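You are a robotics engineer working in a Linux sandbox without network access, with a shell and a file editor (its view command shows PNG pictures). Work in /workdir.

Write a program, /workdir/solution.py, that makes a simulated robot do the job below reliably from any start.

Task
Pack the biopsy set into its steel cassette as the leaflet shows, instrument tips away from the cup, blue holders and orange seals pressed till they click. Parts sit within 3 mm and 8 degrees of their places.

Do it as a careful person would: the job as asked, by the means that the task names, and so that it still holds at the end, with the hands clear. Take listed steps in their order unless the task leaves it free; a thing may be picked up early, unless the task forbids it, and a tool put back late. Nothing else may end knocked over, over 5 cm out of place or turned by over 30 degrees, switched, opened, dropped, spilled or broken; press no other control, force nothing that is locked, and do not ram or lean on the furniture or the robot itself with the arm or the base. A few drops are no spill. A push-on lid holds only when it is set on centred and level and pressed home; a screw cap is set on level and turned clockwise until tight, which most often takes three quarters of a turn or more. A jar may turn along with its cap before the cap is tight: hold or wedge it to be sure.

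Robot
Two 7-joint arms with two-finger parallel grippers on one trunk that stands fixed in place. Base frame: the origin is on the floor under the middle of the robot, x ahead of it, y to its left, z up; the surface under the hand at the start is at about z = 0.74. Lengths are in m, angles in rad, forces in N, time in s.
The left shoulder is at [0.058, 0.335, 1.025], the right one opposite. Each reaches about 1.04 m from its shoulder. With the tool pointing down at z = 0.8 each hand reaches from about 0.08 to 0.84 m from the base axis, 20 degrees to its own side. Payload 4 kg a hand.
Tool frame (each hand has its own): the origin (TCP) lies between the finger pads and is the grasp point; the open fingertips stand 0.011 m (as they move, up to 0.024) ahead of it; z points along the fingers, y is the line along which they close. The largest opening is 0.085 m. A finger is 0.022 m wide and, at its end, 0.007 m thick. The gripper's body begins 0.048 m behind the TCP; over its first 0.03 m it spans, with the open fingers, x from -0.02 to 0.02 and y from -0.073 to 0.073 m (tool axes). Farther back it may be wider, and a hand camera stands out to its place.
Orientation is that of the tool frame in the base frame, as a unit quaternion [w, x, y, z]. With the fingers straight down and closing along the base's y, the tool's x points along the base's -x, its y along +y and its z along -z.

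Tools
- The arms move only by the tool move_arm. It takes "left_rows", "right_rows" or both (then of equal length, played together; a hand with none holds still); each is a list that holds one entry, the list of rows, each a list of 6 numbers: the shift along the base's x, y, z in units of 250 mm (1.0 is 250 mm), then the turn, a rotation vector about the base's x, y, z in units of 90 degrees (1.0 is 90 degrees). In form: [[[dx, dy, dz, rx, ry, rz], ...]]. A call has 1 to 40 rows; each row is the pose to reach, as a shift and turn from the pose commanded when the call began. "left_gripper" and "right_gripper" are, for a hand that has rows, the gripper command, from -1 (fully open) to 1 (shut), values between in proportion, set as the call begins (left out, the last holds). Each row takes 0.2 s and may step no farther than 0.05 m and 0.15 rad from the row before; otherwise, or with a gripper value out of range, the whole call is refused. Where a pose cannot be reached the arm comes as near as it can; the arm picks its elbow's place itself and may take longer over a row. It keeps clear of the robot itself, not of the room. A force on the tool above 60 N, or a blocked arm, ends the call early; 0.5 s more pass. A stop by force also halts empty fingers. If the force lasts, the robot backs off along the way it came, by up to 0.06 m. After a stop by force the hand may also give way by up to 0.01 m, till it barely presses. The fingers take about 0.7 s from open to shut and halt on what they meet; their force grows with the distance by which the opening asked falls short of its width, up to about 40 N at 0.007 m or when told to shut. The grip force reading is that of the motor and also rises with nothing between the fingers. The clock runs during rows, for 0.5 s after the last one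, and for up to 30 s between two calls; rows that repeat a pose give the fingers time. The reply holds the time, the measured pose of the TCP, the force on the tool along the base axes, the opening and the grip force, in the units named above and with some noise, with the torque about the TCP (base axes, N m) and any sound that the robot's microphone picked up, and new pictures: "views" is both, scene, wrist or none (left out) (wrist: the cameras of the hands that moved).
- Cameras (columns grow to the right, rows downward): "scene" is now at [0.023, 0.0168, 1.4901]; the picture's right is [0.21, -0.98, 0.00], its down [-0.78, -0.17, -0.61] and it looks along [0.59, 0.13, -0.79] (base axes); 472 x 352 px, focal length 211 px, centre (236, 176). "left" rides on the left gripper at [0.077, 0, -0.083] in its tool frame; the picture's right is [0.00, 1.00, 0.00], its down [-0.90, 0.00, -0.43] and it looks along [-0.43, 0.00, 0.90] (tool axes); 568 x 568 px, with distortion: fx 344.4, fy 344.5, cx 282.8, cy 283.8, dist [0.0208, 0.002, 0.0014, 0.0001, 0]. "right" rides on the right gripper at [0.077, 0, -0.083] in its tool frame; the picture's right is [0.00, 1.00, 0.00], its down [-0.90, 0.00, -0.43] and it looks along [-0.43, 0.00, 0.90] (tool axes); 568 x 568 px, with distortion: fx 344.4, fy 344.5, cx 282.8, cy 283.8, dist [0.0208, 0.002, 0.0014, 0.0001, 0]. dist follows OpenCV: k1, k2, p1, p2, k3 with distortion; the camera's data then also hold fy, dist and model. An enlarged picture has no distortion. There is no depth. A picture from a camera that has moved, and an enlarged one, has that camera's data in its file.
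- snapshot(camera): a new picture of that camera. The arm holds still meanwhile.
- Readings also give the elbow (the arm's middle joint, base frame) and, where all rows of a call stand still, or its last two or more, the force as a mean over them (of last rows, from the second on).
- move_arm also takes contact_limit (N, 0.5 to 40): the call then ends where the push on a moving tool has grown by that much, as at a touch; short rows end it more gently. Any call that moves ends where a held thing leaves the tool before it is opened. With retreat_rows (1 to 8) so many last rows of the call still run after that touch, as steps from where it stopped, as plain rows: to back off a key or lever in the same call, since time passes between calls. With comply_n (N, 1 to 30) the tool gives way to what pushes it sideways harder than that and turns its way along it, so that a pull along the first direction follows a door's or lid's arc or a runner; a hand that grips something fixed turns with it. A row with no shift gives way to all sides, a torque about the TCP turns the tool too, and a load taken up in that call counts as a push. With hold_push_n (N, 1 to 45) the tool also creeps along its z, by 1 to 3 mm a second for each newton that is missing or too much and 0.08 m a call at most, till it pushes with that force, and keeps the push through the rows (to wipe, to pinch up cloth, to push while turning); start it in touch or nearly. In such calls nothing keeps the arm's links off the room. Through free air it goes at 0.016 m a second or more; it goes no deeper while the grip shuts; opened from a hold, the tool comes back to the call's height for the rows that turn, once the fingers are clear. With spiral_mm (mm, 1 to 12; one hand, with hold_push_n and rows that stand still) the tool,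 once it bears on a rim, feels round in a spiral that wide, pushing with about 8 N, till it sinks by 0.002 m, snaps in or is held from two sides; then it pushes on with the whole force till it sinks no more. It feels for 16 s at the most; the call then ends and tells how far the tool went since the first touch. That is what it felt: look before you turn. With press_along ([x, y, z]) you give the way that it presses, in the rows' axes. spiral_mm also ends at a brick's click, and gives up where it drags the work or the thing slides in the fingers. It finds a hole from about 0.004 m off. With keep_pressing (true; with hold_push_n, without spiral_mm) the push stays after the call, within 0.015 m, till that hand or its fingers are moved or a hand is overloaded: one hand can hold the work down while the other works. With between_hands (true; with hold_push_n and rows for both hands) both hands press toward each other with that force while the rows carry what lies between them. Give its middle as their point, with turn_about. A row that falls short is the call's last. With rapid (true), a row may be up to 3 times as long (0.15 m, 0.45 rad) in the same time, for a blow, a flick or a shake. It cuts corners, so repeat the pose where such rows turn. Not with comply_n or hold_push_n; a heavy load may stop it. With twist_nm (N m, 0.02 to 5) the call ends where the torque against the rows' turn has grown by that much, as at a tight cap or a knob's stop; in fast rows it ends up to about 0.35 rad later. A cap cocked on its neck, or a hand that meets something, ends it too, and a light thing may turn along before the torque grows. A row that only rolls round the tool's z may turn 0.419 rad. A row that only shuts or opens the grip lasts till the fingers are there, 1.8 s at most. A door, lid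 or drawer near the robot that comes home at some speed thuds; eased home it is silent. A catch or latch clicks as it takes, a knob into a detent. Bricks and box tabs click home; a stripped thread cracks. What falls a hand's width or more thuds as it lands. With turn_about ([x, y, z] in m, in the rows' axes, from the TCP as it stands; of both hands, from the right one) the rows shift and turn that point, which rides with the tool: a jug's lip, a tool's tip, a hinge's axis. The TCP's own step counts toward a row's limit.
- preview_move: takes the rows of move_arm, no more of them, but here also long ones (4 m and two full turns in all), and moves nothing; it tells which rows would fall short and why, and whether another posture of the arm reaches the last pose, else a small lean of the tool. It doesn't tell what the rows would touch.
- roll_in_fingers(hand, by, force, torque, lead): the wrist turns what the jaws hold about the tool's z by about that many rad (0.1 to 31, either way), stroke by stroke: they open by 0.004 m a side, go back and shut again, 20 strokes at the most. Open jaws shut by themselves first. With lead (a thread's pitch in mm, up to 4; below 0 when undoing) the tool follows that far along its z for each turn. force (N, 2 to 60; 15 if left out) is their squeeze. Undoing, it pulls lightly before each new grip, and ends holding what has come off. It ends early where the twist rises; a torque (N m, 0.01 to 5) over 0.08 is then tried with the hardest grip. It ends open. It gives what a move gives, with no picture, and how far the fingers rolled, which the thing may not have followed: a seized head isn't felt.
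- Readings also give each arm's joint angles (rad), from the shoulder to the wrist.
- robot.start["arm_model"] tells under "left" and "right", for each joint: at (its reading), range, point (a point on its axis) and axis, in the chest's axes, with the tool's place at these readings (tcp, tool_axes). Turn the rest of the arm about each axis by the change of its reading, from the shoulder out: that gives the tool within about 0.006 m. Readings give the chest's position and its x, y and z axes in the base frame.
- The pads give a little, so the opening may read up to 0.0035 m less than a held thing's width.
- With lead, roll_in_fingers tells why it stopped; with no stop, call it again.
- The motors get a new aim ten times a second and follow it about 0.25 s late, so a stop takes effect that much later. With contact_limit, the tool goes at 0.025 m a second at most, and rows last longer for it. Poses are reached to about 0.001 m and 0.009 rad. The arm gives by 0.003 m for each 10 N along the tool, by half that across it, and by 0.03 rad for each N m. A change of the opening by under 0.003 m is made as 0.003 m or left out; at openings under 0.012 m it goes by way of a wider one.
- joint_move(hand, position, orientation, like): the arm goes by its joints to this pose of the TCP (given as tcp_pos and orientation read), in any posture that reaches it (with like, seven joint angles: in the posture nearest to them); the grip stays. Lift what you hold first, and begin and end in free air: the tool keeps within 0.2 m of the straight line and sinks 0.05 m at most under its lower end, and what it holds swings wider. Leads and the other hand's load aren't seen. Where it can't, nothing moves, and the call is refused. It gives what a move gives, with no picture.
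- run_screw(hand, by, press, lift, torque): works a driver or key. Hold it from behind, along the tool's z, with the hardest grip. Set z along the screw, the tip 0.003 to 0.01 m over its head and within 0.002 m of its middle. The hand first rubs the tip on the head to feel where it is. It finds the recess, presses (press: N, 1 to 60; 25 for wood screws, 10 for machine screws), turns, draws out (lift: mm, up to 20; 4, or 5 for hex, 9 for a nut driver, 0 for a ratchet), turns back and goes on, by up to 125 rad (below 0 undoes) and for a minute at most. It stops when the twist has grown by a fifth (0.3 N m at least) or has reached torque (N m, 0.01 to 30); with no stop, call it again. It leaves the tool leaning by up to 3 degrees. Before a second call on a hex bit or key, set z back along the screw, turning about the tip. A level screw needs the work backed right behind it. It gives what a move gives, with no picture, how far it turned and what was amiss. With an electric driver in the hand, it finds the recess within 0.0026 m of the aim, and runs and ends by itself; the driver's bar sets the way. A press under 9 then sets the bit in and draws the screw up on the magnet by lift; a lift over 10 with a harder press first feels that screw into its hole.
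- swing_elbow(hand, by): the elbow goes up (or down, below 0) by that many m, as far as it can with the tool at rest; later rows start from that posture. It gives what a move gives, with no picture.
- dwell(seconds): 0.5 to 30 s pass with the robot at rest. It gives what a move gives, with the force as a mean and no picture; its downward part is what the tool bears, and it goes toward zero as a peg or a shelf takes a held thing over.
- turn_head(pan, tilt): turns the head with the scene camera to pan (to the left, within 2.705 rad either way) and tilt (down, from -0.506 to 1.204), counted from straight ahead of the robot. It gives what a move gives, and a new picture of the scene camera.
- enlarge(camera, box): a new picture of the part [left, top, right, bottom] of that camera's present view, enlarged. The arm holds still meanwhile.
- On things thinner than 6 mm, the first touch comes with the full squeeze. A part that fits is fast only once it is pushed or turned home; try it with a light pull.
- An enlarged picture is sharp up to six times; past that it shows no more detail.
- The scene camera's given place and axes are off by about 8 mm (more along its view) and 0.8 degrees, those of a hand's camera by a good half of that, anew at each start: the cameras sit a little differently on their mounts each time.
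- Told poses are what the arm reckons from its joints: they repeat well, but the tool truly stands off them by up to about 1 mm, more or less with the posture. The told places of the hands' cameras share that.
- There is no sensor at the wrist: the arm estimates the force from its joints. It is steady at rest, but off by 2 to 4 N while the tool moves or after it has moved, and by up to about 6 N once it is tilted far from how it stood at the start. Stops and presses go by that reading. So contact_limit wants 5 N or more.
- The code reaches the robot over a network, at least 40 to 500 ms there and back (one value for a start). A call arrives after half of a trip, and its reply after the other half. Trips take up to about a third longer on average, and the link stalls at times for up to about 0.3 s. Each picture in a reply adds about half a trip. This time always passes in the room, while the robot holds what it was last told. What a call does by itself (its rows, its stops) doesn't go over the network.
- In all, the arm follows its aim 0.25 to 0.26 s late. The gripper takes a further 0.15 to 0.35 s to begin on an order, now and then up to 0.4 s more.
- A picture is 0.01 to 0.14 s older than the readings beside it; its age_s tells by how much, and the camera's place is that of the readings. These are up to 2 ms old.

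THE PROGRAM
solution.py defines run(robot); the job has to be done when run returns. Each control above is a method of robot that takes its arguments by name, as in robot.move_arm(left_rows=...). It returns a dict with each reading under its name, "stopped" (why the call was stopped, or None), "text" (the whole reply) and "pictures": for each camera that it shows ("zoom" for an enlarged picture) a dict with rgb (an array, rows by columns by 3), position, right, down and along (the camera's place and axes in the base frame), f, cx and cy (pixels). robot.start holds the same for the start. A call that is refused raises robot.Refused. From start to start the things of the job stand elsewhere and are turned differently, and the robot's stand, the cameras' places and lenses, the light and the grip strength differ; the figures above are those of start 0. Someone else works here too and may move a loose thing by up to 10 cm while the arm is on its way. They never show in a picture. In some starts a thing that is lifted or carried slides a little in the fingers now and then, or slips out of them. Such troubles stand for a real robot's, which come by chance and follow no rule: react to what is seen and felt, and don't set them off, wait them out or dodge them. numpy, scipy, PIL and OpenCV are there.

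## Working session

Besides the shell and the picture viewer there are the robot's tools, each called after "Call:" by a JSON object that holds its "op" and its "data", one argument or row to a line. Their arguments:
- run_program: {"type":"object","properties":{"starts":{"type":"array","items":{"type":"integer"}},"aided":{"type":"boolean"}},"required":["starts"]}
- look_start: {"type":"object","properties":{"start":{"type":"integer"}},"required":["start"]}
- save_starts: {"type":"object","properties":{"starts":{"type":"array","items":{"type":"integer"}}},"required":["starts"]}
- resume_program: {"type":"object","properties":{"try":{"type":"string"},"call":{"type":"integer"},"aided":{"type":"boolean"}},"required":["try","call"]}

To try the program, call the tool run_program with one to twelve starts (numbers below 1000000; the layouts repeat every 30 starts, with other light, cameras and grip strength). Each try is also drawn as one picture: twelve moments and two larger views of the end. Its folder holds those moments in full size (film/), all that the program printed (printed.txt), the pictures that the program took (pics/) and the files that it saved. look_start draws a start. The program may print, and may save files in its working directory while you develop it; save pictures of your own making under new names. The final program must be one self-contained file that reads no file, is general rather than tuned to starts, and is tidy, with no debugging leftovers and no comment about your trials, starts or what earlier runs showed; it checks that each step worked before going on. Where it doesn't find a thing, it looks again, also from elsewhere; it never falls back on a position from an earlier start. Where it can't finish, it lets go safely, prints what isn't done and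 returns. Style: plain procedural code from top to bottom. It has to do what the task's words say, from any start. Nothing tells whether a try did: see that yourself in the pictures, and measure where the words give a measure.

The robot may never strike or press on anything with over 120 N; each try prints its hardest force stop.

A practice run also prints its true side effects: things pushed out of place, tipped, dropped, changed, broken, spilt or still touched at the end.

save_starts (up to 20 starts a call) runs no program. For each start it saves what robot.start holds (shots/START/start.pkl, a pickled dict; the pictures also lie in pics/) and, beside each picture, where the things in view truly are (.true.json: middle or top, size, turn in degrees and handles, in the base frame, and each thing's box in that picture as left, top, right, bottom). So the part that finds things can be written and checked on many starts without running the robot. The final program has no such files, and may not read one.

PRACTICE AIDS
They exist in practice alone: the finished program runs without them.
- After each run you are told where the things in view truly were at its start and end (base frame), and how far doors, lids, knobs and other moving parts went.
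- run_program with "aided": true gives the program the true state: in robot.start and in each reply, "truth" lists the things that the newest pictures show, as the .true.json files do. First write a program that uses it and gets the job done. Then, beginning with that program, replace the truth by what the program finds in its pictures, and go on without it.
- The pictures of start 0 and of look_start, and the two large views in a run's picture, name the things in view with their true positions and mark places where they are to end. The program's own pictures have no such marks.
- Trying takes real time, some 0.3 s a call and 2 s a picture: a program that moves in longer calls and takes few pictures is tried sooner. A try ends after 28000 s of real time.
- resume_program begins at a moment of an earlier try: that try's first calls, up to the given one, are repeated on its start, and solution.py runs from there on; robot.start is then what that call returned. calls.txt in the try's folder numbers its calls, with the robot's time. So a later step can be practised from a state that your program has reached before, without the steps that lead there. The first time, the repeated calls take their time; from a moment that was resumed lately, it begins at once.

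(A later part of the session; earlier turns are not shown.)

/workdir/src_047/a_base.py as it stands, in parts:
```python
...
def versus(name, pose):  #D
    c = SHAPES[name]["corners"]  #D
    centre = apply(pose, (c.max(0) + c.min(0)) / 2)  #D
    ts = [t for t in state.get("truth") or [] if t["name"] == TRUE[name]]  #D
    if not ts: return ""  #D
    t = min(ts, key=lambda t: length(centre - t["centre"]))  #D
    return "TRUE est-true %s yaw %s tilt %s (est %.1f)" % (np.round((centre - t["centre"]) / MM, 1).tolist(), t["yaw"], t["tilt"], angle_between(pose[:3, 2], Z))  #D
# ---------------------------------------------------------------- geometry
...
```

```bash
cd /workdir && cat src/g_plan.py
```

```text
# ---------------------------------------------------------------- choosing grips

FLAT_LEANS = (0, 8, 16, 24, 32, 40)
ROUND_LEANS = (0, 8, 16, 24, 32, 38, 52, 70, 90, 110, 128, 142)


def grip(frame, width, lean, x, z, cost=0.0, gives=False):
    """The tool in a part's frame: fingertips at (x, z) of a frame, closing along its y and leaning about it."""
    pose = frame @ shift(x * MM, 0, z * MM) @ turn(Y, -lean) @ DOWN @ shift(z=-fingertip(width * MM))
    return {"pose": pose, "width": width * MM, "cost": cost, "gives": gives}


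def corner_drop(lean):
    """How far the corner of a leaning fingertip lies under its middle (mm)."""
    return 11 * abs(np.sin(np.radians(lean)))


def both_ways(leans):
    return sorted({sign * lean for lean in leans for sign in (-1, 1)})


def awkward(lean):
    """A slight lean that lifts the camera shows best where a held part is."""
    return min(((lean - 14) / 30) ** 2, 1.5)


def flat_grips(frame, width, bottom, rim, places=(0,)):
    return [grip(frame, width, lean, x, max(bottom, rim + 2 + corner_drop(lean)), awkward(lean) + x / 18)
            for x in places for lean in both_ways(FLAT_LEANS)]


def turning_grips(frame, width, radius, bottom, top, rim):
    """Grips from all round a section; the steep ones clear the seat's rim, the others the ground when it lies."""
    grips = []
    for lean in both_ways(ROUND_LEANS):
        x = -np.sign(lean) * max(corner_drop(90 - lean) + 1.5 - radius, -4)
        if abs(lean) <= 32:
            x, z = 0, max(bottom, rim + 2 + corner_drop(lean))
        elif abs(lean) <= 52:
            z = max(bottom, 2 + corner_drop(lean))
        else:
            z = min((bottom + top) / 2, top - 2 - corner_drop(lean) if abs(lean) >= 128 else top)
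        grips.append(grip(frame, width, lean, x, z, awkward(lean)))
    return grips


def round_grips(radius, bottom, top, rim):
    """The same for a round part; hard by something, it can also be taken off centre, shallow or by its two ends."""
    off_centre = [grip(UPRIGHT, 2 * radius, lean, x, top - 7, 2.5 + abs(lean) / 30)
                  for x in (-7, 7) for lean in both_ways((0, 15, 30))]
    shallow = [grip(UPRIGHT, 2 * radius, lean, -2 * np.sign(lean), z, 3)
               for z in (top - 18, top - 7, top + 4) for lean in both_ways((80, 90, 100))]
    ends = [grip(seat(0, 0, top / 2, ON_SIDE), top, 0, x, z, cost) for x in (-6, 0, 6)
            for z, cost in ((-3.5, 1.5), (0, 3))]
    return turning_grips(UPRIGHT, 2 * radius, radius, bottom, top, rim) + off_centre + shallow + ends


ACROSS = turn(Z, 90)
GRIPS = {
    "block": flat_grips(UPRIGHT, 24, 8, 6, (0, 25)) + turning_grips(ACROSS, 72, 12, 6, 15, 6),
    "bar": flat_grips(UPRIGHT, 12, 11, 7.5, (0, 30, 55)) + [
        grip(seat(x, 0, 11.5, turn(X, side)) @ turn(Z, way), width, lean, 0, corner_drop(lean) - 4.8, abs(lean) / 60,
             gives=x > 0 and lean * (way - 90) >= 0)
        for x in (45, 0) for side, width in ((-90, 23), (90, 23), (180, 12))
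        for way in (0, 180) for lean in both_ways(FLAT_LEANS)],
    "instrument": [grip(LYING @ turn(Z, way), width, lean, x, corner_drop(lean) / 2 - 3.5, awkward(lean) + abs(x) / 12)
                   for x, width in ((0, 14), (-20, 14), (20, 14), (-44, 6), (44, 6)) for way in (0, 180)
                   for lean in both_ways(FLAT_LEANS if width > 6 else (0, 8))],
    "bush": round_grips(6.5, 17, 29, 11),
    "vial": round_grips(8, 21, 32, 10),
    "cup": round_grips(18, 12, 28, 7),
    "seal": round_grips(9, 5.5, 17, 1.5),
    "lid": flat_grips(UPRIGHT, 14, 8, 4.5) + flat_grips(ACROSS, 60, 8, 4.5),
}
OPEN_TO_TAKE, OPEN_TO_LEAVE, DETOUR = 8 * MM, 4 * MM, 3.0
MEETINGS = [shift(0.5, 0, 0.88) @ turn(Z, yaw) @ turn(X, roll)
            for yaw in range(0, 360, 30) for roll in both_ways((30, 45, 60, 135))]


def symmetries(name):
    return np.array([turn(Z, angle) for angle in range(0, 360, 180 if KIND[name] in ("block", "bar", "lid") else 15)])


def free_places(name, solids):
    """Poses on free, even ground in which a part can be set down to be gripped anew."""
    halo = np.array([turn(Z, angle)[:3, 0] * 0.018 for angle in range(0, 360, 45)])
    offsets = sorted(itertools.product(np.arange(-2, 3) * 0.02, repeat=2), key=length)
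    places = []
    for x, y in ((-0.12, -0.21), (0.08, -0.21), (0.08, 0.21), (-0.05, -0.36), (0.05, 0.36)):
        for rest, period in RESTS[KIND[name]][:2]:
            for yaw, (dx, dy) in itertools.product(range(0, period, 45), offsets):
                if places and places[-1][0] == (x, y, period, yaw):
                    continue
                pose = stood(name, turn(Z, yaw) @ rest, apply(state["board"], np.array([x + dx, y + dy, 0])))
                points = (apply(pose, SHAPES[name]["edges"][::9, 0])[:, None] + halo).reshape(-1, 3)
                ground = [ground_at(points[i]) for i in (*points.argmin(axis=0), *points.argmax(axis=0))]
                points[:, 2] = ground[0] + 2 * MM
                if np.ptp(ground) == 0 and gaps(points, solids).min() > MM:
                    places.append(((x, y, period, yaw), pose))
    return [pose for _, pose in places]


def crowding(tool, width, solids):
    """A cost for how near the gripper comes to things; inf where it would run into one."""
    gap = gaps(apply(tool, gripper_points(width)), solids) / MM
    return np.inf if gap.min() < -1.2 else np.sum(2 * np.maximum(1 - gap / 4, 0) ** 2 + 10 * np.maximum(0.2 - gap, 0))


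def opening_for(tool, width, solids):
    """The crowding of a grip and how far the fingers open for it: in a tight spot they open less."""
    if crowding(tool, width, solids) == np.inf:
        return np.inf, width
    return min((crowding(tool, width + spare, solids) + risk, width + spare)
               for spare, risk in ((OPEN_TO_TAKE, 0), (OPEN_TO_LEAVE, 7)))


def hands_clash(giver, giver_width, taker, taker_width):
    giving = apply(giver, gripper_points(giver_width + OPEN_TO_TAKE))
    taking = apply(taker, gripper_points(taker_width + OPEN_TO_TAKE))
    return cKDTree(giving).query(taking, distance_upper_bound=0.012)[0].min() < np.inf


def plan(name, goal, part=None, holder=None):
    """The cheapest way to bring a resting or held part to its goal; with no goal, to any free place.

    It may lead over free places and, for a bar, from hand to hand. Returns its stops in order, each as
    (what to do, hand, number of the grip, pose of the part), or none if there is no way.
    """
    grips, turns, solids = GRIPS[KIND[name]], symmetries(name), obstacles(surroundings(but=part))
    nodes = [("seat", goal)] if goal is not None else []
    if not holder:
        nodes.append(("start", part["pose"]))
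        pivot = middle_of(name, part["pose"]) + 4.5 * MM * Z * (abs(part["pose"][2, 2]) < 0.7)
        for tilt in (-12, 12) if KIND[name] in ("block", "bar") else ():
            nodes.append(("askew", placed_at(part["pose"], pivot) @ turn(X, tilt) @ shift(*-SHAPES[name]["middle"])))
    nodes += [("place", pose) for pose in free_places(name, solids)]
    nodes += [("meeting", pose) for pose in MEETINGS * (name == "bar")]
    roles, poses = np.array([role for role, _ in nodes]), np.array([pose for _, pose in nodes])
    gives, meeting = np.array([g["gives"] for g in grips]), roles == "meeting"

    # The tables run over node, hand, grip and symmetry.
    tools = poses[:, None, None] @ turns[None, None] @ np.array([g["pose"] for g in grips])[None, :, None]
    cost = np.stack([postures(hand, tools.reshape(-1, 4, 4))[1].reshape(tools.shape[:3]) for hand in HANDS], axis=1)
    cost += np.array([g["cost"] for g in grips])[:, None] + DETOUR * (roles == "askew")[:, None, None, None]
    for doubted, hand, number in state["doubts"]:
        if doubted == name:
            cost[:, HANDS.index(hand), number] += 1
    lowest = (tools[..., 2, :3] @ SHAPES["palm"]["corners"].T).min(axis=-1) + tools[..., 2, 3]
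    cost += np.where((lowest < state["board"][2, 3] + 10 * MM) | (tools[..., 2, 2] > -0.3), np.inf, 0)[:, None]
    for h, hand in enumerate(HANDS):
        cost[meeting, h] += np.where(-tools[meeting][..., 1, 2] * SIDE[hand] > 0.3, 0, np.inf)
    cost[np.ix_(meeting, [0, 1], gives, [1])] = np.inf
    cannot_put = np.where(np.isin(roles, ("start", "askew"))[:, None] | np.outer(meeting, ~gives), np.inf, 0)[:, None]
    cannot_take = np.where((roles == "seat")[:, None] | np.outer(meeting, gives), np.inf, 0)[:, None]
    ends, checked = roles == ("place" if goal is None else "seat"), set()

    while True:
        put, take = cost.min(axis=3) + cannot_put, cost.min(axis=3) + cannot_take
        carry = np.full(put.shape[1:], np.inf)
        for _ in range(5):
            leave = (take + carry).min(axis=2)
            onward = DETOUR + np.where(meeting[:, None], leave[:, ::-1], leave.min(axis=1, keepdims=True))
            onward[ends] = 0
            carry = (put + onward[:, :, None]).min(axis=0)
        route = []
        if holder:
            h, g = HANDS.index(holder), state["held"][holder]["grip"]
            total = carry[h, g]
        else:
            totals = np.where(np.isin(roles, ("start", "askew"))[:, None, None], take + carry, np.inf)
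            n, h, g = np.unravel_index(totals.argmin(), totals.shape)
            total, route = totals.min(), [("take", n, h, g)]
        if total == np.inf:
            return []
        while True:
            n = (put[:, h, g] + onward[:, h]).argmin()
            route.append((roles[n], n, h, g))
            if ends[n]:
                break
            options = take[n] + carry + np.where(meeting[n] & (np.arange(2) == h), np.inf, 0)[:, None]
            h, g = np.unravel_index(options.argmin(), options.shape)
            route.append(("take", n, h, g))
        stops, settled = [], True
        for i, (action, n, h, g) in enumerate(route):
            s = cost[n, h, g].argmin()
            stops.append((action, HANDS[h], g, poses[n] @ turns[s]))
            if (n, g, s) not in checked:
                checked.add((n, g, s))
                tool, width, settled = tools[n, g, s], grips[g]["width"], False
                cost[n, :, g, s] += (crowding(tool, width + OPEN_TO_LEAVE / 2, solids) if action == "seat"
                                     else opening_for(tool, width, solids)[0])
            if action == "take" and meeting[n]:
                giving = grips[route[i - 1][3]]
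                if hands_clash(poses[n] @ giving["pose"], giving["width"], tools[n, g, s], grips[g]["width"]):
                    cost[meeting, :, g, s], settled = np.inf, False
        if settled:
            note("plan", name, "%.2f" % total, len(checked), *["| %s %s g%d %.1f %s" % (a, hand, g, cost[r[1], r[2], g].min(), np.round(np.r_[(pose @ grips[g]["pose"])[:3, 3] / MM, np.degrees(rotvec(pose @ grips[g]["pose"] @ DOWN))]).astype(int).tolist()) for (a, hand, g, pose), r in zip(stops, route)])  #D
            return stops
```

```bash
cd /workdir && diff src_044/g_plan.py src/g_plan.py; grep -v 'stock\|  cassette' runs/047_start251/log.txt | grep -n "plan black\|TROUBLE\|LOST" | sed 's/  */ /g; s/, /,/g' | cut -c1-260
```

```text
48,51c48,55
<     """The same for a round part; hard by something, it can also be taken off centre or by its two ends."""
<     off_centre = [grip(UPRIGHT, 2 * radius, 0, x, top - 7, 2.5) for x in (-7, 7)]
<     ends = [grip(seat(0, 0, top / 2, ON_SIDE), top, 0, x, -3.5, 1.5) for x in (-6, 0, 6)]
<     return turning_grips(UPRIGHT, 2 * radius, radius, bottom, top, rim) + off_centre + ends
---
>     """The same for a round part; hard by something, it can also be taken off centre, shallow or by its two ends."""
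>     off_centre = [grip(UPRIGHT, 2 * radius, lean, x, top - 7, 2.5 + abs(lean) / 30)
>                   for x in (-7, 7) for lean in both_ways((0, 15, 30))]
>     shallow = [grip(UPRIGHT, 2 * radius, lean, -2 * np.sign(lean), z, 3)
>                for z in (top - 18, top - 7, top + 4) for lean in both_ways((80, 90, 100))]
>     ends = [grip(seat(0, 0, top / 2, ON_SIDE), top, 0, x, z, cost) for x in (-6, 0, 6)
>             for z, cost in ((-3.5, 1.5), (0, 3))]
>     return turning_grips(UPRIGHT, 2 * radius, radius, bottom, top, rim) + off_centre + shallow + ends
106a111,112
>     if crowding(tool, width, solids) == np.inf:
>         return np.inf, width
139,140c145,147
<     for hand, number in state["doubts"]:
<         cost[:, HANDS.index(hand), number] += 1
---
>     for doubted, hand, number in state["doubts"]:
>         if doubted == name:
>             cost[:, HANDS.index(hand), number] += 1
475: 889.6 144 plan black bush 14.71 527 | take right g35 3.7 [661,-309,772,17,5,74] | place right g35 3.1 [465,-202,781,5,-5,90] | take right g16 1.1 [465,-223,775,37,37,-84] | place right g16 0.7 [660,-228,785,25,-32,72] | take right g12 0.0 [662,-211,789,1,
486: 919.6 144 TROUBLE black bush the fingers missed it
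570:1202.1 233 TROUBLE black bush it is nowhere to be seen
577:1215.8 240 plan black bush 14.18 463 | take right g36 3.2 [665,-307,772,-9,15,-106] | place right g36 3.1 [665,-201,781,5,5,-90] | take right g16 1.1 [665,-222,775,37,37,-84] | place right g16 0.7 [660,-228,785,25,-32,72] | take right g12 0.0 [662,-211,789
587:1239.2 240 TROUBLE black bush the fingers missed it
594:1249.3 247 plan black bush 14.96 527 | take right g34 4.0 [665,-304,772,10,13,72] | place right g34 3.0 [475,-220,781,2,4,-45] | take right g16 1.1 [457,-202,775,-56,23,125] | place right g16 0.7 [660,-228,785,25,-32,72] | take right g12 0.0 [662,-211,789,
604:1271.5 247 TROUBLE black bush the fingers missed it
611:1281.1 254 plan black bush 15.19 525 | take right g37 4.2 [660,-304,772,-14,12,-109] | place right g37 3.1 [665,-197,781,-3,-3,-90] | take right g16 1.1 [665,-222,775,37,37,-84] | place right g16 0.7 [660,-228,785,25,-32,72] | take right g12 0.0 [662,-211,
624:1307.7 254 LOST black bush
625:1307.7 254 TROUBLE black bush it slipped out of the fingers
638:1330.8 266 plan black bush 10.37 242 | take right g17 5.6 [631,-314,769,46,10,-149] | place right g17 1.6 [644,209,781,0,-52,0] | take left g12 0.0 [662,210,789,-1,-8,-15] | seat left g12 0.1 [639,-86,797,-1,-8,-15]
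666:1400.2 270 plan black bush 0.15 13 | take left g12 0.0 [662,209,789,-1,-8,-14] | seat left g12 0.1 [639,-86,797,-1,-8,-15]
```

```bash
cd /workdir && cat pl6.py; ls runs | grep -E "start(11|41|71|101|131|161|191|251)$"; for r in $(ls runs | grep -E "start(11|41|71|101|131|161|191|251)$" | tail -6); do echo $r; [ -f runs/$r/log.txt ] && grep "plan black\|TROUBLE" runs/$r/log.txt | sed 's/  */ /g; s/, /,/g' | cut -c1-140; done
```

```text
import sys,re,os,ast
os.environ['OMP_NUM_THREADS']='1'; os.environ['OPENBLAS_NUM_THREADS']='1'
import dev
from dev import *
from multiprocessing import Pool
jobs=[]
for R in sorted(glob.glob('runs/033*')+glob.glob('runs/04[34]*')):
    pl=None
    for l in open(R+'/log.txt'):
        m=re.search(r'plan ([a-z ]+) ([\d.]+) \d+ \| take',l)
        if m: pl=(m.group(1),float(m.group(2)),re.findall(r'\| (\w+ \w+ g\d+)',l))
        m=re.search(r'photo (\d+)',l)
        if m and pl: jobs.append((os.path.basename(R),int(m.group(1)),*pl)); pl=None
def job(a):
    R,n,name,total,old=a; v=lv(R,n); state.clear(); state.update(v['state'])
    state['doubts']=[(name,*d) for d in state['doubts'][:-1]]
    part=min((p for p in state['loose'] if p['name']==name),key=lambda p:length(middle_of(name,p['pose'])-v['tool'][:3,3]))
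    out=[]; dev.note=lambda *w:out.append(w)
    st=plan(name,state['cassette']@[s for s in steps_left() if s[0]==name][0][1],part)
    return a,out[-1][2] if out else None,['%s %s g%d'%s[:3] for s in st]
with Pool(2) as P:
    k=0
    for a,t,new in P.imap(job,jobs):
        k+=1
        if new!=a[4]: print(a[0],a[1],a[2],a[3],t,[o[5:] for o in a[4] if 'take' in o],[o[5:] for o in new if 'take' in o],flush=True)
print(k)
022_start11
023_start11
023_start41
024_start11
024_start41
024_start71
025_start11
026_start101
028_start131
032_start161
044_start191
047_start251
025_start11
 412.8 61 TROUBLE bar it does not go in
 598.3 79 TROUBLE green tamper it slipped out of the fingers
 637.8 90 TROUBLE green tamper it slipped out of the fingers
 735.6 104 TROUBLE yellow obturator it slipped out of the fingers
 878.3 125 TROUBLE white bush it slipped out of the fingers
 989.1 135 plan black bush 15.87 379 | take right g21 5.3 [657,-294,767,-38,-30,-100] | place right g21 2.7 [665,190,775,33,-33,86] | take l
1041.3 140 plan black bush 4.93 79 | take left g16 1.1 [666,223,775,-38,37,85] | place left g16 0.7 [646,-205,785,-5,-38,-14] | take right g
1096.7 143 plan black bush 0.09 10 | take right g12 0.0 [658,-210,790,1,-8,14] | seat right g12 0.0 [636,-88,798,1,-8,15]
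1195.5 146 TROUBLE pink bush it slipped out of the fingers
1309.1 153 TROUBLE vial it slipped out of the fingers
1569.0 166 TROUBLE seal it slipped out of the fingers
1627.5 169 TROUBLE seal it is no longer there
1731.1 175 TROUBLE seal it slipped out of the fingers
026_start101
 692.0 105 plan black bush 15.80 386 | take right g21 5.2 [657,-296,766,-37,-30,-97] | place right g21 2.7 [665,190,774,33,-33,86] | take le
 744.1 113 plan black bush 4.97 79 | take left g16 1.2 [665,222,774,-38,38,85] | place left g16 0.7 [647,-206,784,-5,-38,-14] | take right g
 797.1 115 plan black bush 0.09 10 | take right g12 0.0 [660,-211,788,1,-8,15] | seat right g12 0.0 [636,-88,796,1,-8,15]
028_start131
 767.8 117 plan black bush 14.91 384 | take right g21 4.4 [656,-296,767,-37,-30,-97] | place right g21 2.7 [664,189,775,33,-33,86] | take le
 835.3 119 plan black bush 5.00 80 | take left g16 1.2 [664,221,775,-38,37,84] | place left g16 0.7 [646,-206,784,-5,-38,-14] | take right g
 891.4 121 plan black bush 0.09 10 | take right g12 0.0 [659,-213,789,1,-8,14] | seat right g12 0.0 [636,-88,797,1,-8,15]
032_start161
 263.8 67 TROUBLE bar it slipped out of the fingers
 323.5 88 TROUBLE bar it slipped out of the fingers
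 568.4 132 TROUBLE bar it slipped out of the fingers
 607.4 138 TROUBLE bar it is no longer there
 764.9 150 TROUBLE purple gauge it slipped out of the fingers
1054.4 184 TROUBLE red probe it slipped out of the fingers
1230.7 200 plan black bush 16.21 385 | take right g21 5.6 [658,-295,766,-38,-30,-98] | place right g21 2.7 [665,190,774,33,-33,86] | take le
1291.8 207 plan black bush 4.87 79 | take left g16 1.1 [665,222,774,-38,37,85] | place left g16 0.7 [648,-206,784,-5,-38,-14] | take right g
1348.4 209 plan black bush 0.09 12 | take right g12 0.0 [662,-212,789,1,-8,15] | seat right g12 0.0 [639,-87,797,1,-8,15]
1541.6 216 TROUBLE vial it has slid in the fingers
1641.0 222 TROUBLE cup it has slid in the fingers
1815.6 234 TROUBLE seal it slipped out of the fingers
044_start191
 240.6 72 TROUBLE bar it has slid in the fingers
 768.0 143 plan black bush 16.23 383 | take right g21 5.6 [659,-295,766,-38,-30,-99] | place right g21 2.7 [665,190,774,33,-33,86] | take le
 826.4 150 plan black bush 4.92 79 | take left g16 1.1 [665,223,774,-38,37,85] | place left g16 0.7 [648,-205,784,-5,-38,-14] | take right g
 881.9 154 plan black bush 0.09 12 | take right g12 0.0 [662,-211,788,1,-8,16] | seat right g12 0.0 [638,-87,796,1,-8,15]
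047_start251
 889.6 144 plan black bush 14.71 527 | take right g35 3.7 [661,-309,772,17,5,74] | place right g35 3.1 [465,-202,781,5,-5,90] | take right g
 919.6 144 TROUBLE black bush the fingers missed it
1202.1 233 TROUBLE black bush it is nowhere to be seen
1215.8 240 plan black bush 14.18 463 | take right g36 3.2 [665,-307,772,-9,15,-106] | place right g36 3.1 [665,-201,781,5,5,-90] | take righ
1239.2 240 TROUBLE black bush the fingers missed it
1249.3 247 plan black bush 14.96 527 | take right g34 4.0 [665,-304,772,10,13,72] | place right g34 3.0 [475,-220,781,2,4,-45] | take right 
1271.5 247 TROUBLE black bush the fingers missed it
1281.1 254 plan black bush 15.19 525 | take right g37 4.2 [660,-304,772,-14,12,-109] | place right g37 3.1 [665,-197,781,-3,-3,-90] | take r
1307.7 254 TROUBLE black bush it slipped out of the fingers
1330.8 266 plan black bush 10.37 242 | take right g17 5.6 [631,-314,769,46,10,-149] | place right g17 1.6 [644,209,781,0,-52,0] | take left 
1400.2 270 plan black bush 0.15 13 | take left g12 0.0 [662,209,789,-1,-8,-14] | seat left g12 0.1 [639,-86,797,-1,-8,-15]
```

```bash
cd /workdir && grep -v 'stock\|  cassette' runs/047_start251/log.txt | sed -n 465,570p | sed 's/  */ /g; s/, /,/g; s/TRUE est-true/T/' | grep -v " [rl] \[" | cut -c1-200
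```

```text
 879.6 130 photo 85 right
 879.6 131 CHECK white bush 0.89 [0.5,0.2,-0.3] [-0.9,2.2,0.1] T [0.1,-1.2,-0.1] yaw -113.0 tilt 3 (est 2.3)
 879.6 131 STEP black bush
 885.4 131 photo 86 right
 889.6 131 photo 87 right
 889.6 139 examine black bush 0.60/0 0.60/1 [658.1,-294.1,745.0] [76.3,58.6,-80.1] T [-0.3,-1.2,0.0] yaw -12.0 tilt 90 (est 86.1)
 889.6 142 settled [657.8,-294.0,746.3] [75.8,59.7,-81.3] T [-0.6,-1.1,1.3] yaw -12.0 tilt 90 (est 86.0)
 889.6 144 plan black bush 14.71 527 | take right g35 3.7 [661,-309,772,17,5,74] | place right g35 3.1 [465,-202,781,5,-5,90] | take right g16 1.1 [465,-223,775,37,37,-84] | place right g16 0.7 [660,-
 889.6 144 opens 8
 908.2 144 photo 88 right
 908.2 144 last look black bush 0.64 0.60 [1.4,0.2,-0.0] [-0.0,0.0,1.5] T [0.7,-0.8,1.2] yaw -12.0 tilt 90 (est 86.0)
 919.6 144 TROUBLE black bush the fingers missed it
 930.4 144 photo 89 left
 935.3 144 photo 90 left
 940.3 144 photo 91 left
 945.0 144 photo 92 left
 961.1 151 photo 93 right
 966.0 151 photo 94 right
 971.1 151 photo 95 right
 975.9 151 photo 96 right
 990.4 160 photo 97 right
 994.5 160 photo 98 right
 994.5 165 examine black bush 0.28/0 0.35/1 [664.5,-328.7,756.3] [-6.4,-24.0,-2.5] T [-0.3,-21.0,23.5] yaw -23.0 tilt 86 (est 24.9)
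1005.3 167 photo 99 right
1011.6 168 photo 100 right
1015.6 168 photo 101 right
1015.6 177 examine black bush 0.33/0 0.35/1 [644.4,-331.1,777.3] [-64.3,82.9,57.7] T [-11.5,-11.1,29.1] yaw -23.0 tilt 86 (est 98.6)
1035.7 178 photo 102 left
1040.6 178 photo 103 left
1045.6 178 photo 104 left
1050.4 178 photo 105 left
1070.3 186 photo 106 right
1075.3 187 photo 107 right
1080.3 187 photo 108 right
1085.2 187 photo 109 right
1099.6 196 photo 110 right
1103.6 196 photo 111 right
1103.6 204 examine black bush 0.30/0 0.33/1 [648.6,-334.7,761.6] [-67.3,81.6,53.7] T [-7.2,-14.7,13.0] yaw -23.0 tilt 86 (est 100.1)
1116.0 205 photo 112 right
1121.6 206 photo 113 right
1125.6 206 photo 114 right
1125.6 214 examine black bush 0.36/0 0.36/1 [661.6,-305.1,770.9] [62.4,52.6,-86.8] T [-0.1,-12.7,29.3] yaw -23.0 tilt 86 (est 72.4)
1138.3 215 photo 115 right
1142.3 216 photo 116 right
1142.3 223 examine black bush 0.00/0 0.26/1 [655.5,-321.8,744.3] [2.4,3.2,0.4] T [-2.7,-16.4,12.7] yaw -23.0 tilt 86 (est 4.0)
1159.8 224 photo 117 left
1164.6 224 photo 118 left
1169.6 224 photo 119 left
1174.2 224 photo 120 left
1187.5 229 photo 121 right
1192.4 229 photo 122 right
1197.4 229 photo 123 right
1202.1 229 photo 124 right
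1202.1 233 TROUBLE black bush it is nowhere to be seen
```

```bash
cd /workdir && cat src/f_find.py
```

```text
# ---------------------------------------------------------------- looking for parts

LEAFLET_SLANT = turn(Y, -63.2)


def look_round(hand, dx=0.0, dy=0.0):
    """Pictures of the table on a hand's side."""
    spots = [apply(state["board"], np.array([x + dx, (y + dy) * SIDE[hand], 0]))
             for x, y in ((0.19, 0.13), (0.19, 0.4), (-0.11, 0.4), (-0.11, 0.13))]
    return [photo_from(hand, spot + [-0.06, 0, 0.38], spot, 0.21) for spot in spots]


def find_leaflet(views):
    """Fits the leaflet, which the hands have to keep clear of, by its outline and its printed frames."""
    def best_of(guesses):
        fits = [refine(views, "leaflet", guess, (15, 15, 0.5, 0.1, 0.1, 4), (10, 6, 4, 2.5)) for guess in guesses]
        return max(fits, key=lambda fit: fit[1])[0]

    rough = best_of(state["board"] @ shift(x * MM, y * MM) @ turn(Z, yaw) @ LEAFLET_SLANT
                    for x in range(190, 290, 10) for y in (-45, 0, 45) for yaw in range(-12, 13, 3))
    state["leaflet"] = best_of(rough @ shift(y=y * MM) for y in range(-120, 121, 8))
    note("leaflet", brief(inverse(state["board"]) @ state["leaflet"] @ inverse(LEAFLET_SLANT)))  #D


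def quality_at(views, name, pose):
    return refine(views, name, pose, [0.1] * 6, (1,), screens=screens())[1]


def tip_as_seen(views, name, pose):
    """Both ends of an instrument's handle look alike: turns its pose end for end if the tip fits better there."""
    flips = (UPRIGHT, INVERTED) if name in INSTRUMENTS else (UPRIGHT,)
    return pose @ max(flips, key=lambda flip: quality_at(views, name, pose @ flip))


def settle(views, part):
    """Where a fitted part is nearly level on even ground, sets it down exactly and fits it there again."""
    name, pose = part["name"], part["pose"]
    if KIND[name] not in ("block", "bar", "lid") and abs(pose[2, 2]) < 0.7:
        pose = pose @ turn(Z, heading(pose[2]) - heading(LYING[2]))
    for rest, _ in RESTS[KIND[name]]:
        up, wanted = pose[2, :3], rest[2, :3] * [1, np.sign(pose[2, 1] + 1e-9), 1]
        level = stood(name, placed_at(pose, 0) @ spin(np.cross(wanted, up)), middle_of(name, pose))
        tilt, above = angle_between(up, wanted), (middle_of(name, pose) - middle_of(name, level))[2]
        if tilt < 7 and -8 * MM < above < 6 * MM:
            level, quality = refine(views, name, level, (3, 3, 0.2, 0.1, 0.1, 2), screens=screens())
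            if (tilt < 2.5 and above < 1.5 * MM) or quality > 0.85 * quality_at(views, name, pose):
                return {**part, "pose": level}
    sunk = [ground_at(corner) - corner[2] for corner in apply(pose, SHAPES[name]["corners"])]
    return {**part, "pose": shift(z=max([depth for depth in sunk if depth < 3.5 * MM] + [0])) @ pose}


def look_twice(hand, pose, spot, halves):
    """Two pictures of a spot, from points that lie diagonally across the part that stands there in a pose."""
    ahead = unit((spot - shoulder(hand)) * [1, 1, 0])
    by_leaflet = apply(inverse(state["board"]), spot)[0] > 0.15
    eye = spot + (0.3 * Z - 0.05 * ahead if by_leaflet else 0.22 * Z - 0.02 * ahead)
    yaw = heading(max(pose[:3, :3].T, key=lambda axis: length(axis[:2])))
    across = min((turn(Z, yaw + angle)[:3, 0] for angle in (45, 135)), key=lambda way: abs(way @ ahead))
    return [photo_from(hand, eye + 0.075 * side * across, spot, half) for side, half in zip((-1, 1), halves)]


def align_with_cassette(views):
    """Places the cassette, and the cameras of two views against each other, by the holes in its floor."""
    seen_as = []
    for view in views:
        sight_cassette(view)
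        seen_as.append(state["cassette"])
    views[0]["camera"] = seen_as[1] @ inverse(seen_as[0]) @ views[0]["camera"]


def leaned(part):
    """A part's pose, leaned in several ways about its middle."""
    middle = shift(*middle_of(part["name"], part["pose"]))
    yaw = heading(max(part["pose"][:3, :3].T[::-1], key=lambda axis: length(axis[:2])))
    return [middle @ turn(turn(Z, yaw + way)[:3, 0], angle) @ inverse(middle) @ part["pose"]
            for way in (0, 90, 180, 270) for angle in (16, 34)]


def best_apart(fits, count):
    """The best fits, without those that merely repeat a better one."""
    kept = []
    for fit in sorted(fits, key=lambda fit: -fit["quality"]):
        if all(length((fit["pose"] - k["pose"])[:3, 3]) > 6 * MM for k in kept):
            kept.append(fit)
    return kept[:count]


def colour_mask(view, name):
    """The view with a part's colour bright and all else dark."""
    mask = np.float32(np.minimum(2 * likeness(view["rgb"], SHAPES[name]["colour"]), 1))
    return {**view, "rgb": np.dstack([200 * mask] * 3)}


def fit_astray(views, name, spot, leeway, fits):
    """More fits, for a part that may lie on top of other things or lean on them; its colour leads the way."""
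    guides = views if name == "cup" else [colour_mask(view, name) for view in views]

    def fit(pose):
        rough = refine(guides, name, pose, (8, 8, 8, 15, 15, 10), (7, 4, 2.5), screens=screens())[0]
        part = fit_loose(views, name, rough)
        return {**part, "quality": 0.9 * part["quality"]}

    for view in views:
        guesses = [pose for pose in guess_poses(view, name, True)
                   if length(middle_of(name, pose) - spot) < leeway + 0.02][:6]
        fits = fits + [fit(raised(view, name, pose, rise * MM)) for pose in guesses for rise in (0, 13, 28, 45)]
    for count in (5, 2):
        fits = fits + [fit(pose) for part in best_apart(fits, count) for pose in leaned(part)]
    return fits


def polish(views, name, pose):
    """Jogs a middling fit about and keeps what betters it: edges that run side by side are easily confused."""
    quality, top = quality_at(views, name, pose), shift(z=SHAPES[name]["corners"][:, 2].max())
    for step in np.random.default_rng(0).normal(0, [2 * MM, 2 * MM, 4 * MM, 0.15, 0.15, 0], (120, 6)):
        if quality > FINE_FIT:
            break
        fit = refine(views, name, pose @ top @ nudge(step) @ inverse(top), (8, 8, 8, 15, 15, 5), screens=screens())
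        if fit[1] > quality + 0.005:
            pose, quality = fit
    return pose


def shows_bore(view, pose):
    """Whether the end of a seal that is closed in this pose is dark in the middle."""
    end = rectify(view, view["rgb"][..., 0], pose @ shift(z=17 * MM), 6 * MM, MM)
    return end[4:9, 4:9].mean() < 0.8 * np.median([end[0, 6], end[12, 6], end[6, 0], end[6, 12]])


def examine(part):
    """Looks at a part's place from two sides. Returns the part with its exact pose, or None if it is not there."""
    name, spot, leeway = part["name"], middle_of(part["name"], part["pose"]), part.get("leeway", 0.025)
    halves = np.maximum((0.13, 0.045 + leeway), 0.6 * SHAPES[name]["size"])
    views = look_twice(nearer_hand(spot), part["pose"], spot, halves)
    if in_cassette(part):
        align_with_cassette(views)
    solids = obstacles(fixtures() + packed_things())

    def best_of(fits):
        credible = [fit for fit in fits if possible(name, fit["pose"], solids) and not is_refuted(fit)]
        return max(credible, key=lambda fit: (fit["quality"] > POOR_FIT, fit["quality"] - 0.1 * in_cassette(fit)),
                   default={**part, "quality": 0})

    guesses = [part["pose"]] + [guess["pose"] for view in views for guess in detect(view, name, astray=True)]
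    guesses += [state["cassette"] @ place for wanted, place in steps_left() if wanted == name]
    fits = [fit_loose(views, name, shift(z=rise * MM) @ guess) for guess in guesses for rise in (0, 7)
            if length(middle_of(name, guess) - spot) < leeway]
    best = best_of(fits)
    plain = best["quality"]  #D
    if best["quality"] < GOOD_FIT:
        best = best_of(fit_astray(views, name, spot, leeway, fits))
    if name == "bar":  # Seen from above, its notches are all that tells which way up it is.
        best = best_of([best, fit_loose(views, name, best["pose"] @ shift(z=23 * MM) @ INVERTED)])
    note("examine", name, "%.2f/0 %.2f/1" % (plain, best["quality"]), brief(best["pose"]), versus(name, best["pose"]))  #D
    if best["quality"] < (FAIR_FIT if name == "white bush" else POOR_FIT):  # The pale stands resemble that bush.
        refute(part)
        take_stock(views[0])
        return None
    forget(part)
    if name == "seal" and best["pose"][2, 2] > 0.7 and all(shows_bore(view, best["pose"]) for view in views):
        best["pose"] = best["pose"] @ shift(z=17 * MM) @ INVERTED
    best = settle(views, {**best, "pose": polish(views, name, tip_as_seen(views, name, best["pose"]))})
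    note("settled", brief(best["pose"]), versus(name, best["pose"]))  #D
    remember([{**best, "quality": 2, "examined": True}])
    take_stock(views[0], but=name)
    found = state["loose"][0]
    found["quality"] = best["quality"]
    return found if length(middle_of(name, best["pose"]) - spot) < 0.04 else examine(found)


def locate(name):
    """Finds a loose part: where it was last seen, else round that place, else all over the table."""
    for offsets in ((0, 0), (0.05, -0.13), (-0.03, 0.13)):
        for attempt in range(4):
            part = max((part for part in state["loose"] if part["name"] == name), default=None,
                       key=lambda part: part["quality"] + in_cassette(part))
            found = part and examine(part)
            if found:
                return found
            if part and attempt == 0:
                spot = middle_of(name, part["pose"])
                take_stock(photo_from(nearer_hand(spot), spot + [-0.06, 0, 0.36], spot, 0.18), astray=name)
        for hand in HANDS:
            for view in look_round(hand, *offsets):
                take_stock(view, astray=name)
    doubted, state["refuted"] = state["refuted"], []
    state["loose"] = [part for part in state["loose"] if part["name"] != name]
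    remember([part for part in doubted if part["name"] == name and part.get("examined")])
    raise Trouble("it is nowhere to be seen")
```

```bash
cd /workdir && cat src/h_hand.py
```

```text
# ---------------------------------------------------------------- handling parts

def line_up(hand, target):
    """Goes to a pose and trims the aim until the readings agree with it."""
    aim = target
    for _ in range(4):
        if not move(hand, aim, rest=2) or length((target - tool_pose(hand))[:3, 3]) > 6 * MM:
            back_off(hand, 0.025)
            raise Trouble("something is in the way")
        miss, tilt = (target - tool_pose(hand))[:3, 3], rotvec(target @ inverse(tool_pose(hand)))
        if length(miss[:2]) < 0.35 * MM and abs(miss[2]) < 1.2 * MM and length(tilt) < 0.006:
            return
        aim = placed_at(spin(0.6 * tilt) @ aim, aim[:3, 3] + 0.6 * miss)


def way_in(tool):
    """The steepest way down that keeps to the plane between the fingers."""
    return unit(tool[2, 1] * tool[:3, 1] - Z)


def advance(hand, point, way=-Z):
    """Feels its way along a direction to the level of a point. Returns how far short of it the tool stays."""
    def short():
        return (point - tool_pose(hand)[:3, 3]) @ way

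    move(hand, shift(*way * short()) @ state["aim"][hand], step=3 * MM, rest=1, contact_limit=6)
    return short()


def back_off(hand, distance, way=-Z):
    """Takes the load off the arm where it stands, so that the fingers drag nothing aside, and withdraws."""
    here = tool_pose(hand)
    move(hand, here, here, shift(*-way * distance) @ here, step=0.012)
    if distance > 0.02:
        state["aim"][hand] = tool_pose(hand)


def last_look(hand, name, pose, slack, axes=np.eye(4)):
    """Fits a part once more, as the hand that is about to take it sees it."""
    view = photo(hand, middle_of(name, pose), max(0.6 * SHAPES[name]["size"], 0.035))
    seen, quality = refine_closely([view], name, pose, slack, axes=axes, screens=screens())
    match = colour_match(view, name, seen)
    note("last look", name, "%.2f %.2f" % (quality, match), brief(placed_at(seen @ inverse(pose), middle_of(name, seen) - middle_of(name, pose))), versus(name, seen))  #D
    if quality < 0.25 or match < 0.1:
        raise Trouble("it is no longer there")
    return seen


def close_on(hand, name, pose, number, way):
    """Brings the open fingers round a part, shuts them and notes how it lies in them."""
    chosen = GRIPS[KIND[name]][number]
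    tool = pose @ chosen["pose"]
    line_up(hand, shift(*-way * 0.022) @ tool)
    short = advance(hand, tool[:3, 3], way)
    if short > 2.5 * MM:  # The force reading drifts, so a first touch may be a false one.
        short = advance(hand, tool[:3, 3], way)
    if short < 2.5 * MM:
        if short > 0.8 * MM:
            back_off(hand, 0.5 * MM, way)
        before, width_before = tool_pose(hand), opening(hand)
        move(hand, width=0)
        if -5 * MM < opening(hand) - chosen["width"] < 1.5 * MM:
            off = inverse(before) @ tool
            in_hand = shift(off[0, 3], 0, off[2, 3]) @ spin(Y * rotvec(off)[1]) @ inverse(chosen["pose"])
            state["held"][hand] = {"name": name, "pose": in_hand, "grip": number, "width": chosen["width"]}
            return
        move(hand, width=width_before)
    back_off(hand, 0.045, way)
    raise Trouble("the fingers missed it")


def pick(hand, part, pose, number):
    """Picks a resting part up; pose is the part's as the grip was planned for it."""
    name, chosen = part["name"], GRIPS[KIND[part["name"]]][number]
    park(other(hand))
    state["doubts"].append((name, hand, number))
    tool = pose @ chosen["pose"]
    way, width = way_in(tool), opening_for(tool, chosen["width"], obstacles(surroundings(but=part)))[1]
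    note("opens", "%.0f" % ((width - chosen["width"]) / MM))  #D
    travel(hand, shift(*-way * 0.045) @ tool, width=width)
    seen = last_look(hand, name, part["pose"], (1.5, 1.5, 0.3, 0.3, 0.3, 1.5))
    close_on(hand, name, seen @ inverse(part["pose"]) @ pose, number, way)
    state["doubts"].pop()
    forget(part)
    gripped, unloaded = state["aim"][hand], force(hand)
    move(hand, shift(z=0.03) @ gripped, step=0.01)
    if (unloaded - force(hand))[2] > 13:
        move(hand, gripped, step=0.005)
        let_go(hand, way)
        refute(part)
        raise Trouble("what the fingers took is not loose")


def sight_held(hand):
    """Measures how a part lies in the fingers now. One that has slid far is better gripped anew."""
    held = state["held"][hand]
    name = held["name"]
    view = photo(hand, middle_of(name, held_pose(hand)), max(0.6 * SHAPES[name]["size"], 0.028))
    fits = [refine_closely([view], name, view["tool"] @ shift(z=slide * MM) @ held["pose"], (1, 0.5, 2, 0.7, 3, 0.7),
                           axes=view["tool"]) for slide in (0, 4, 8, 12)]
    pose, quality = fits[0]
    note("in hand", name, "%.2f" % quality, brief(inverse(view["tool"]) @ pose @ inverse(held["pose"])), versus(name, pose))  #D
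    if quality < 0.8 * max(0.4, *(fit[1] for fit in fits)) and len(state["doubts"]) < 2:
        state["doubts"].append((name, hand, held["grip"]))
        raise Trouble("it has slid in the fingers")
    if quality > 0.25:
        held["pose"] = inverse(view["tool"]) @ pose


def let_go(hand, way):
    held = state["held"].pop(hand, {"width": opening(hand)})
    move(hand, width=held["width"] + OPEN_TO_LEAVE)
    if state["reply"][hand + "_grasp_force"] > 10:
        move(hand, width=opening(hand) + OPEN_TO_LEAVE)
    back_off(hand, 0.045, way)


def hand_over(giver, pose, number, taken_as):
    """Holds a part out in a pose and takes it with the other hand."""
    taker, name = other(giver), state["held"][giver]["name"]
    chosen = GRIPS[KIND[name]][number]
    park(taker)
    travel(giver, pose @ inverse(state["held"][giver]["pose"]))
    sight_held(giver)
    tool = held_pose(giver) @ inverse(pose) @ taken_as @ chosen["pose"]
    way = tool[:3, 2]
    travel(taker, shift(*-way * 0.05) @ tool, width=chosen["width"] + OPEN_TO_TAKE)
    seen = last_look(taker, name, tool @ inverse(chosen["pose"]), (1.2, 1.2, 1.2, 0.7, 0.7, 0.7))
    close_on(taker, name, seen, number, way)
    let_go(giver, tool_pose(giver)[:3, 2])
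    park(giver)


def set_down(hand, pose):
    """Sets the held part on a free place."""
    name, tool = state["held"][hand]["name"], pose @ inverse(state["held"][hand]["pose"])
    travel(hand, shift(z=0.04) @ tool)
    line_up(hand, shift(z=0.03) @ tool)
    advance(hand, tool[:3, 3] - 2 * MM * Z)
    back_off(hand, 0.3 * MM)
    state["loose"].append({"name": name, "pose": held_pose(hand), "quality": 0.9})
    let_go(hand, way_in(tool))
```

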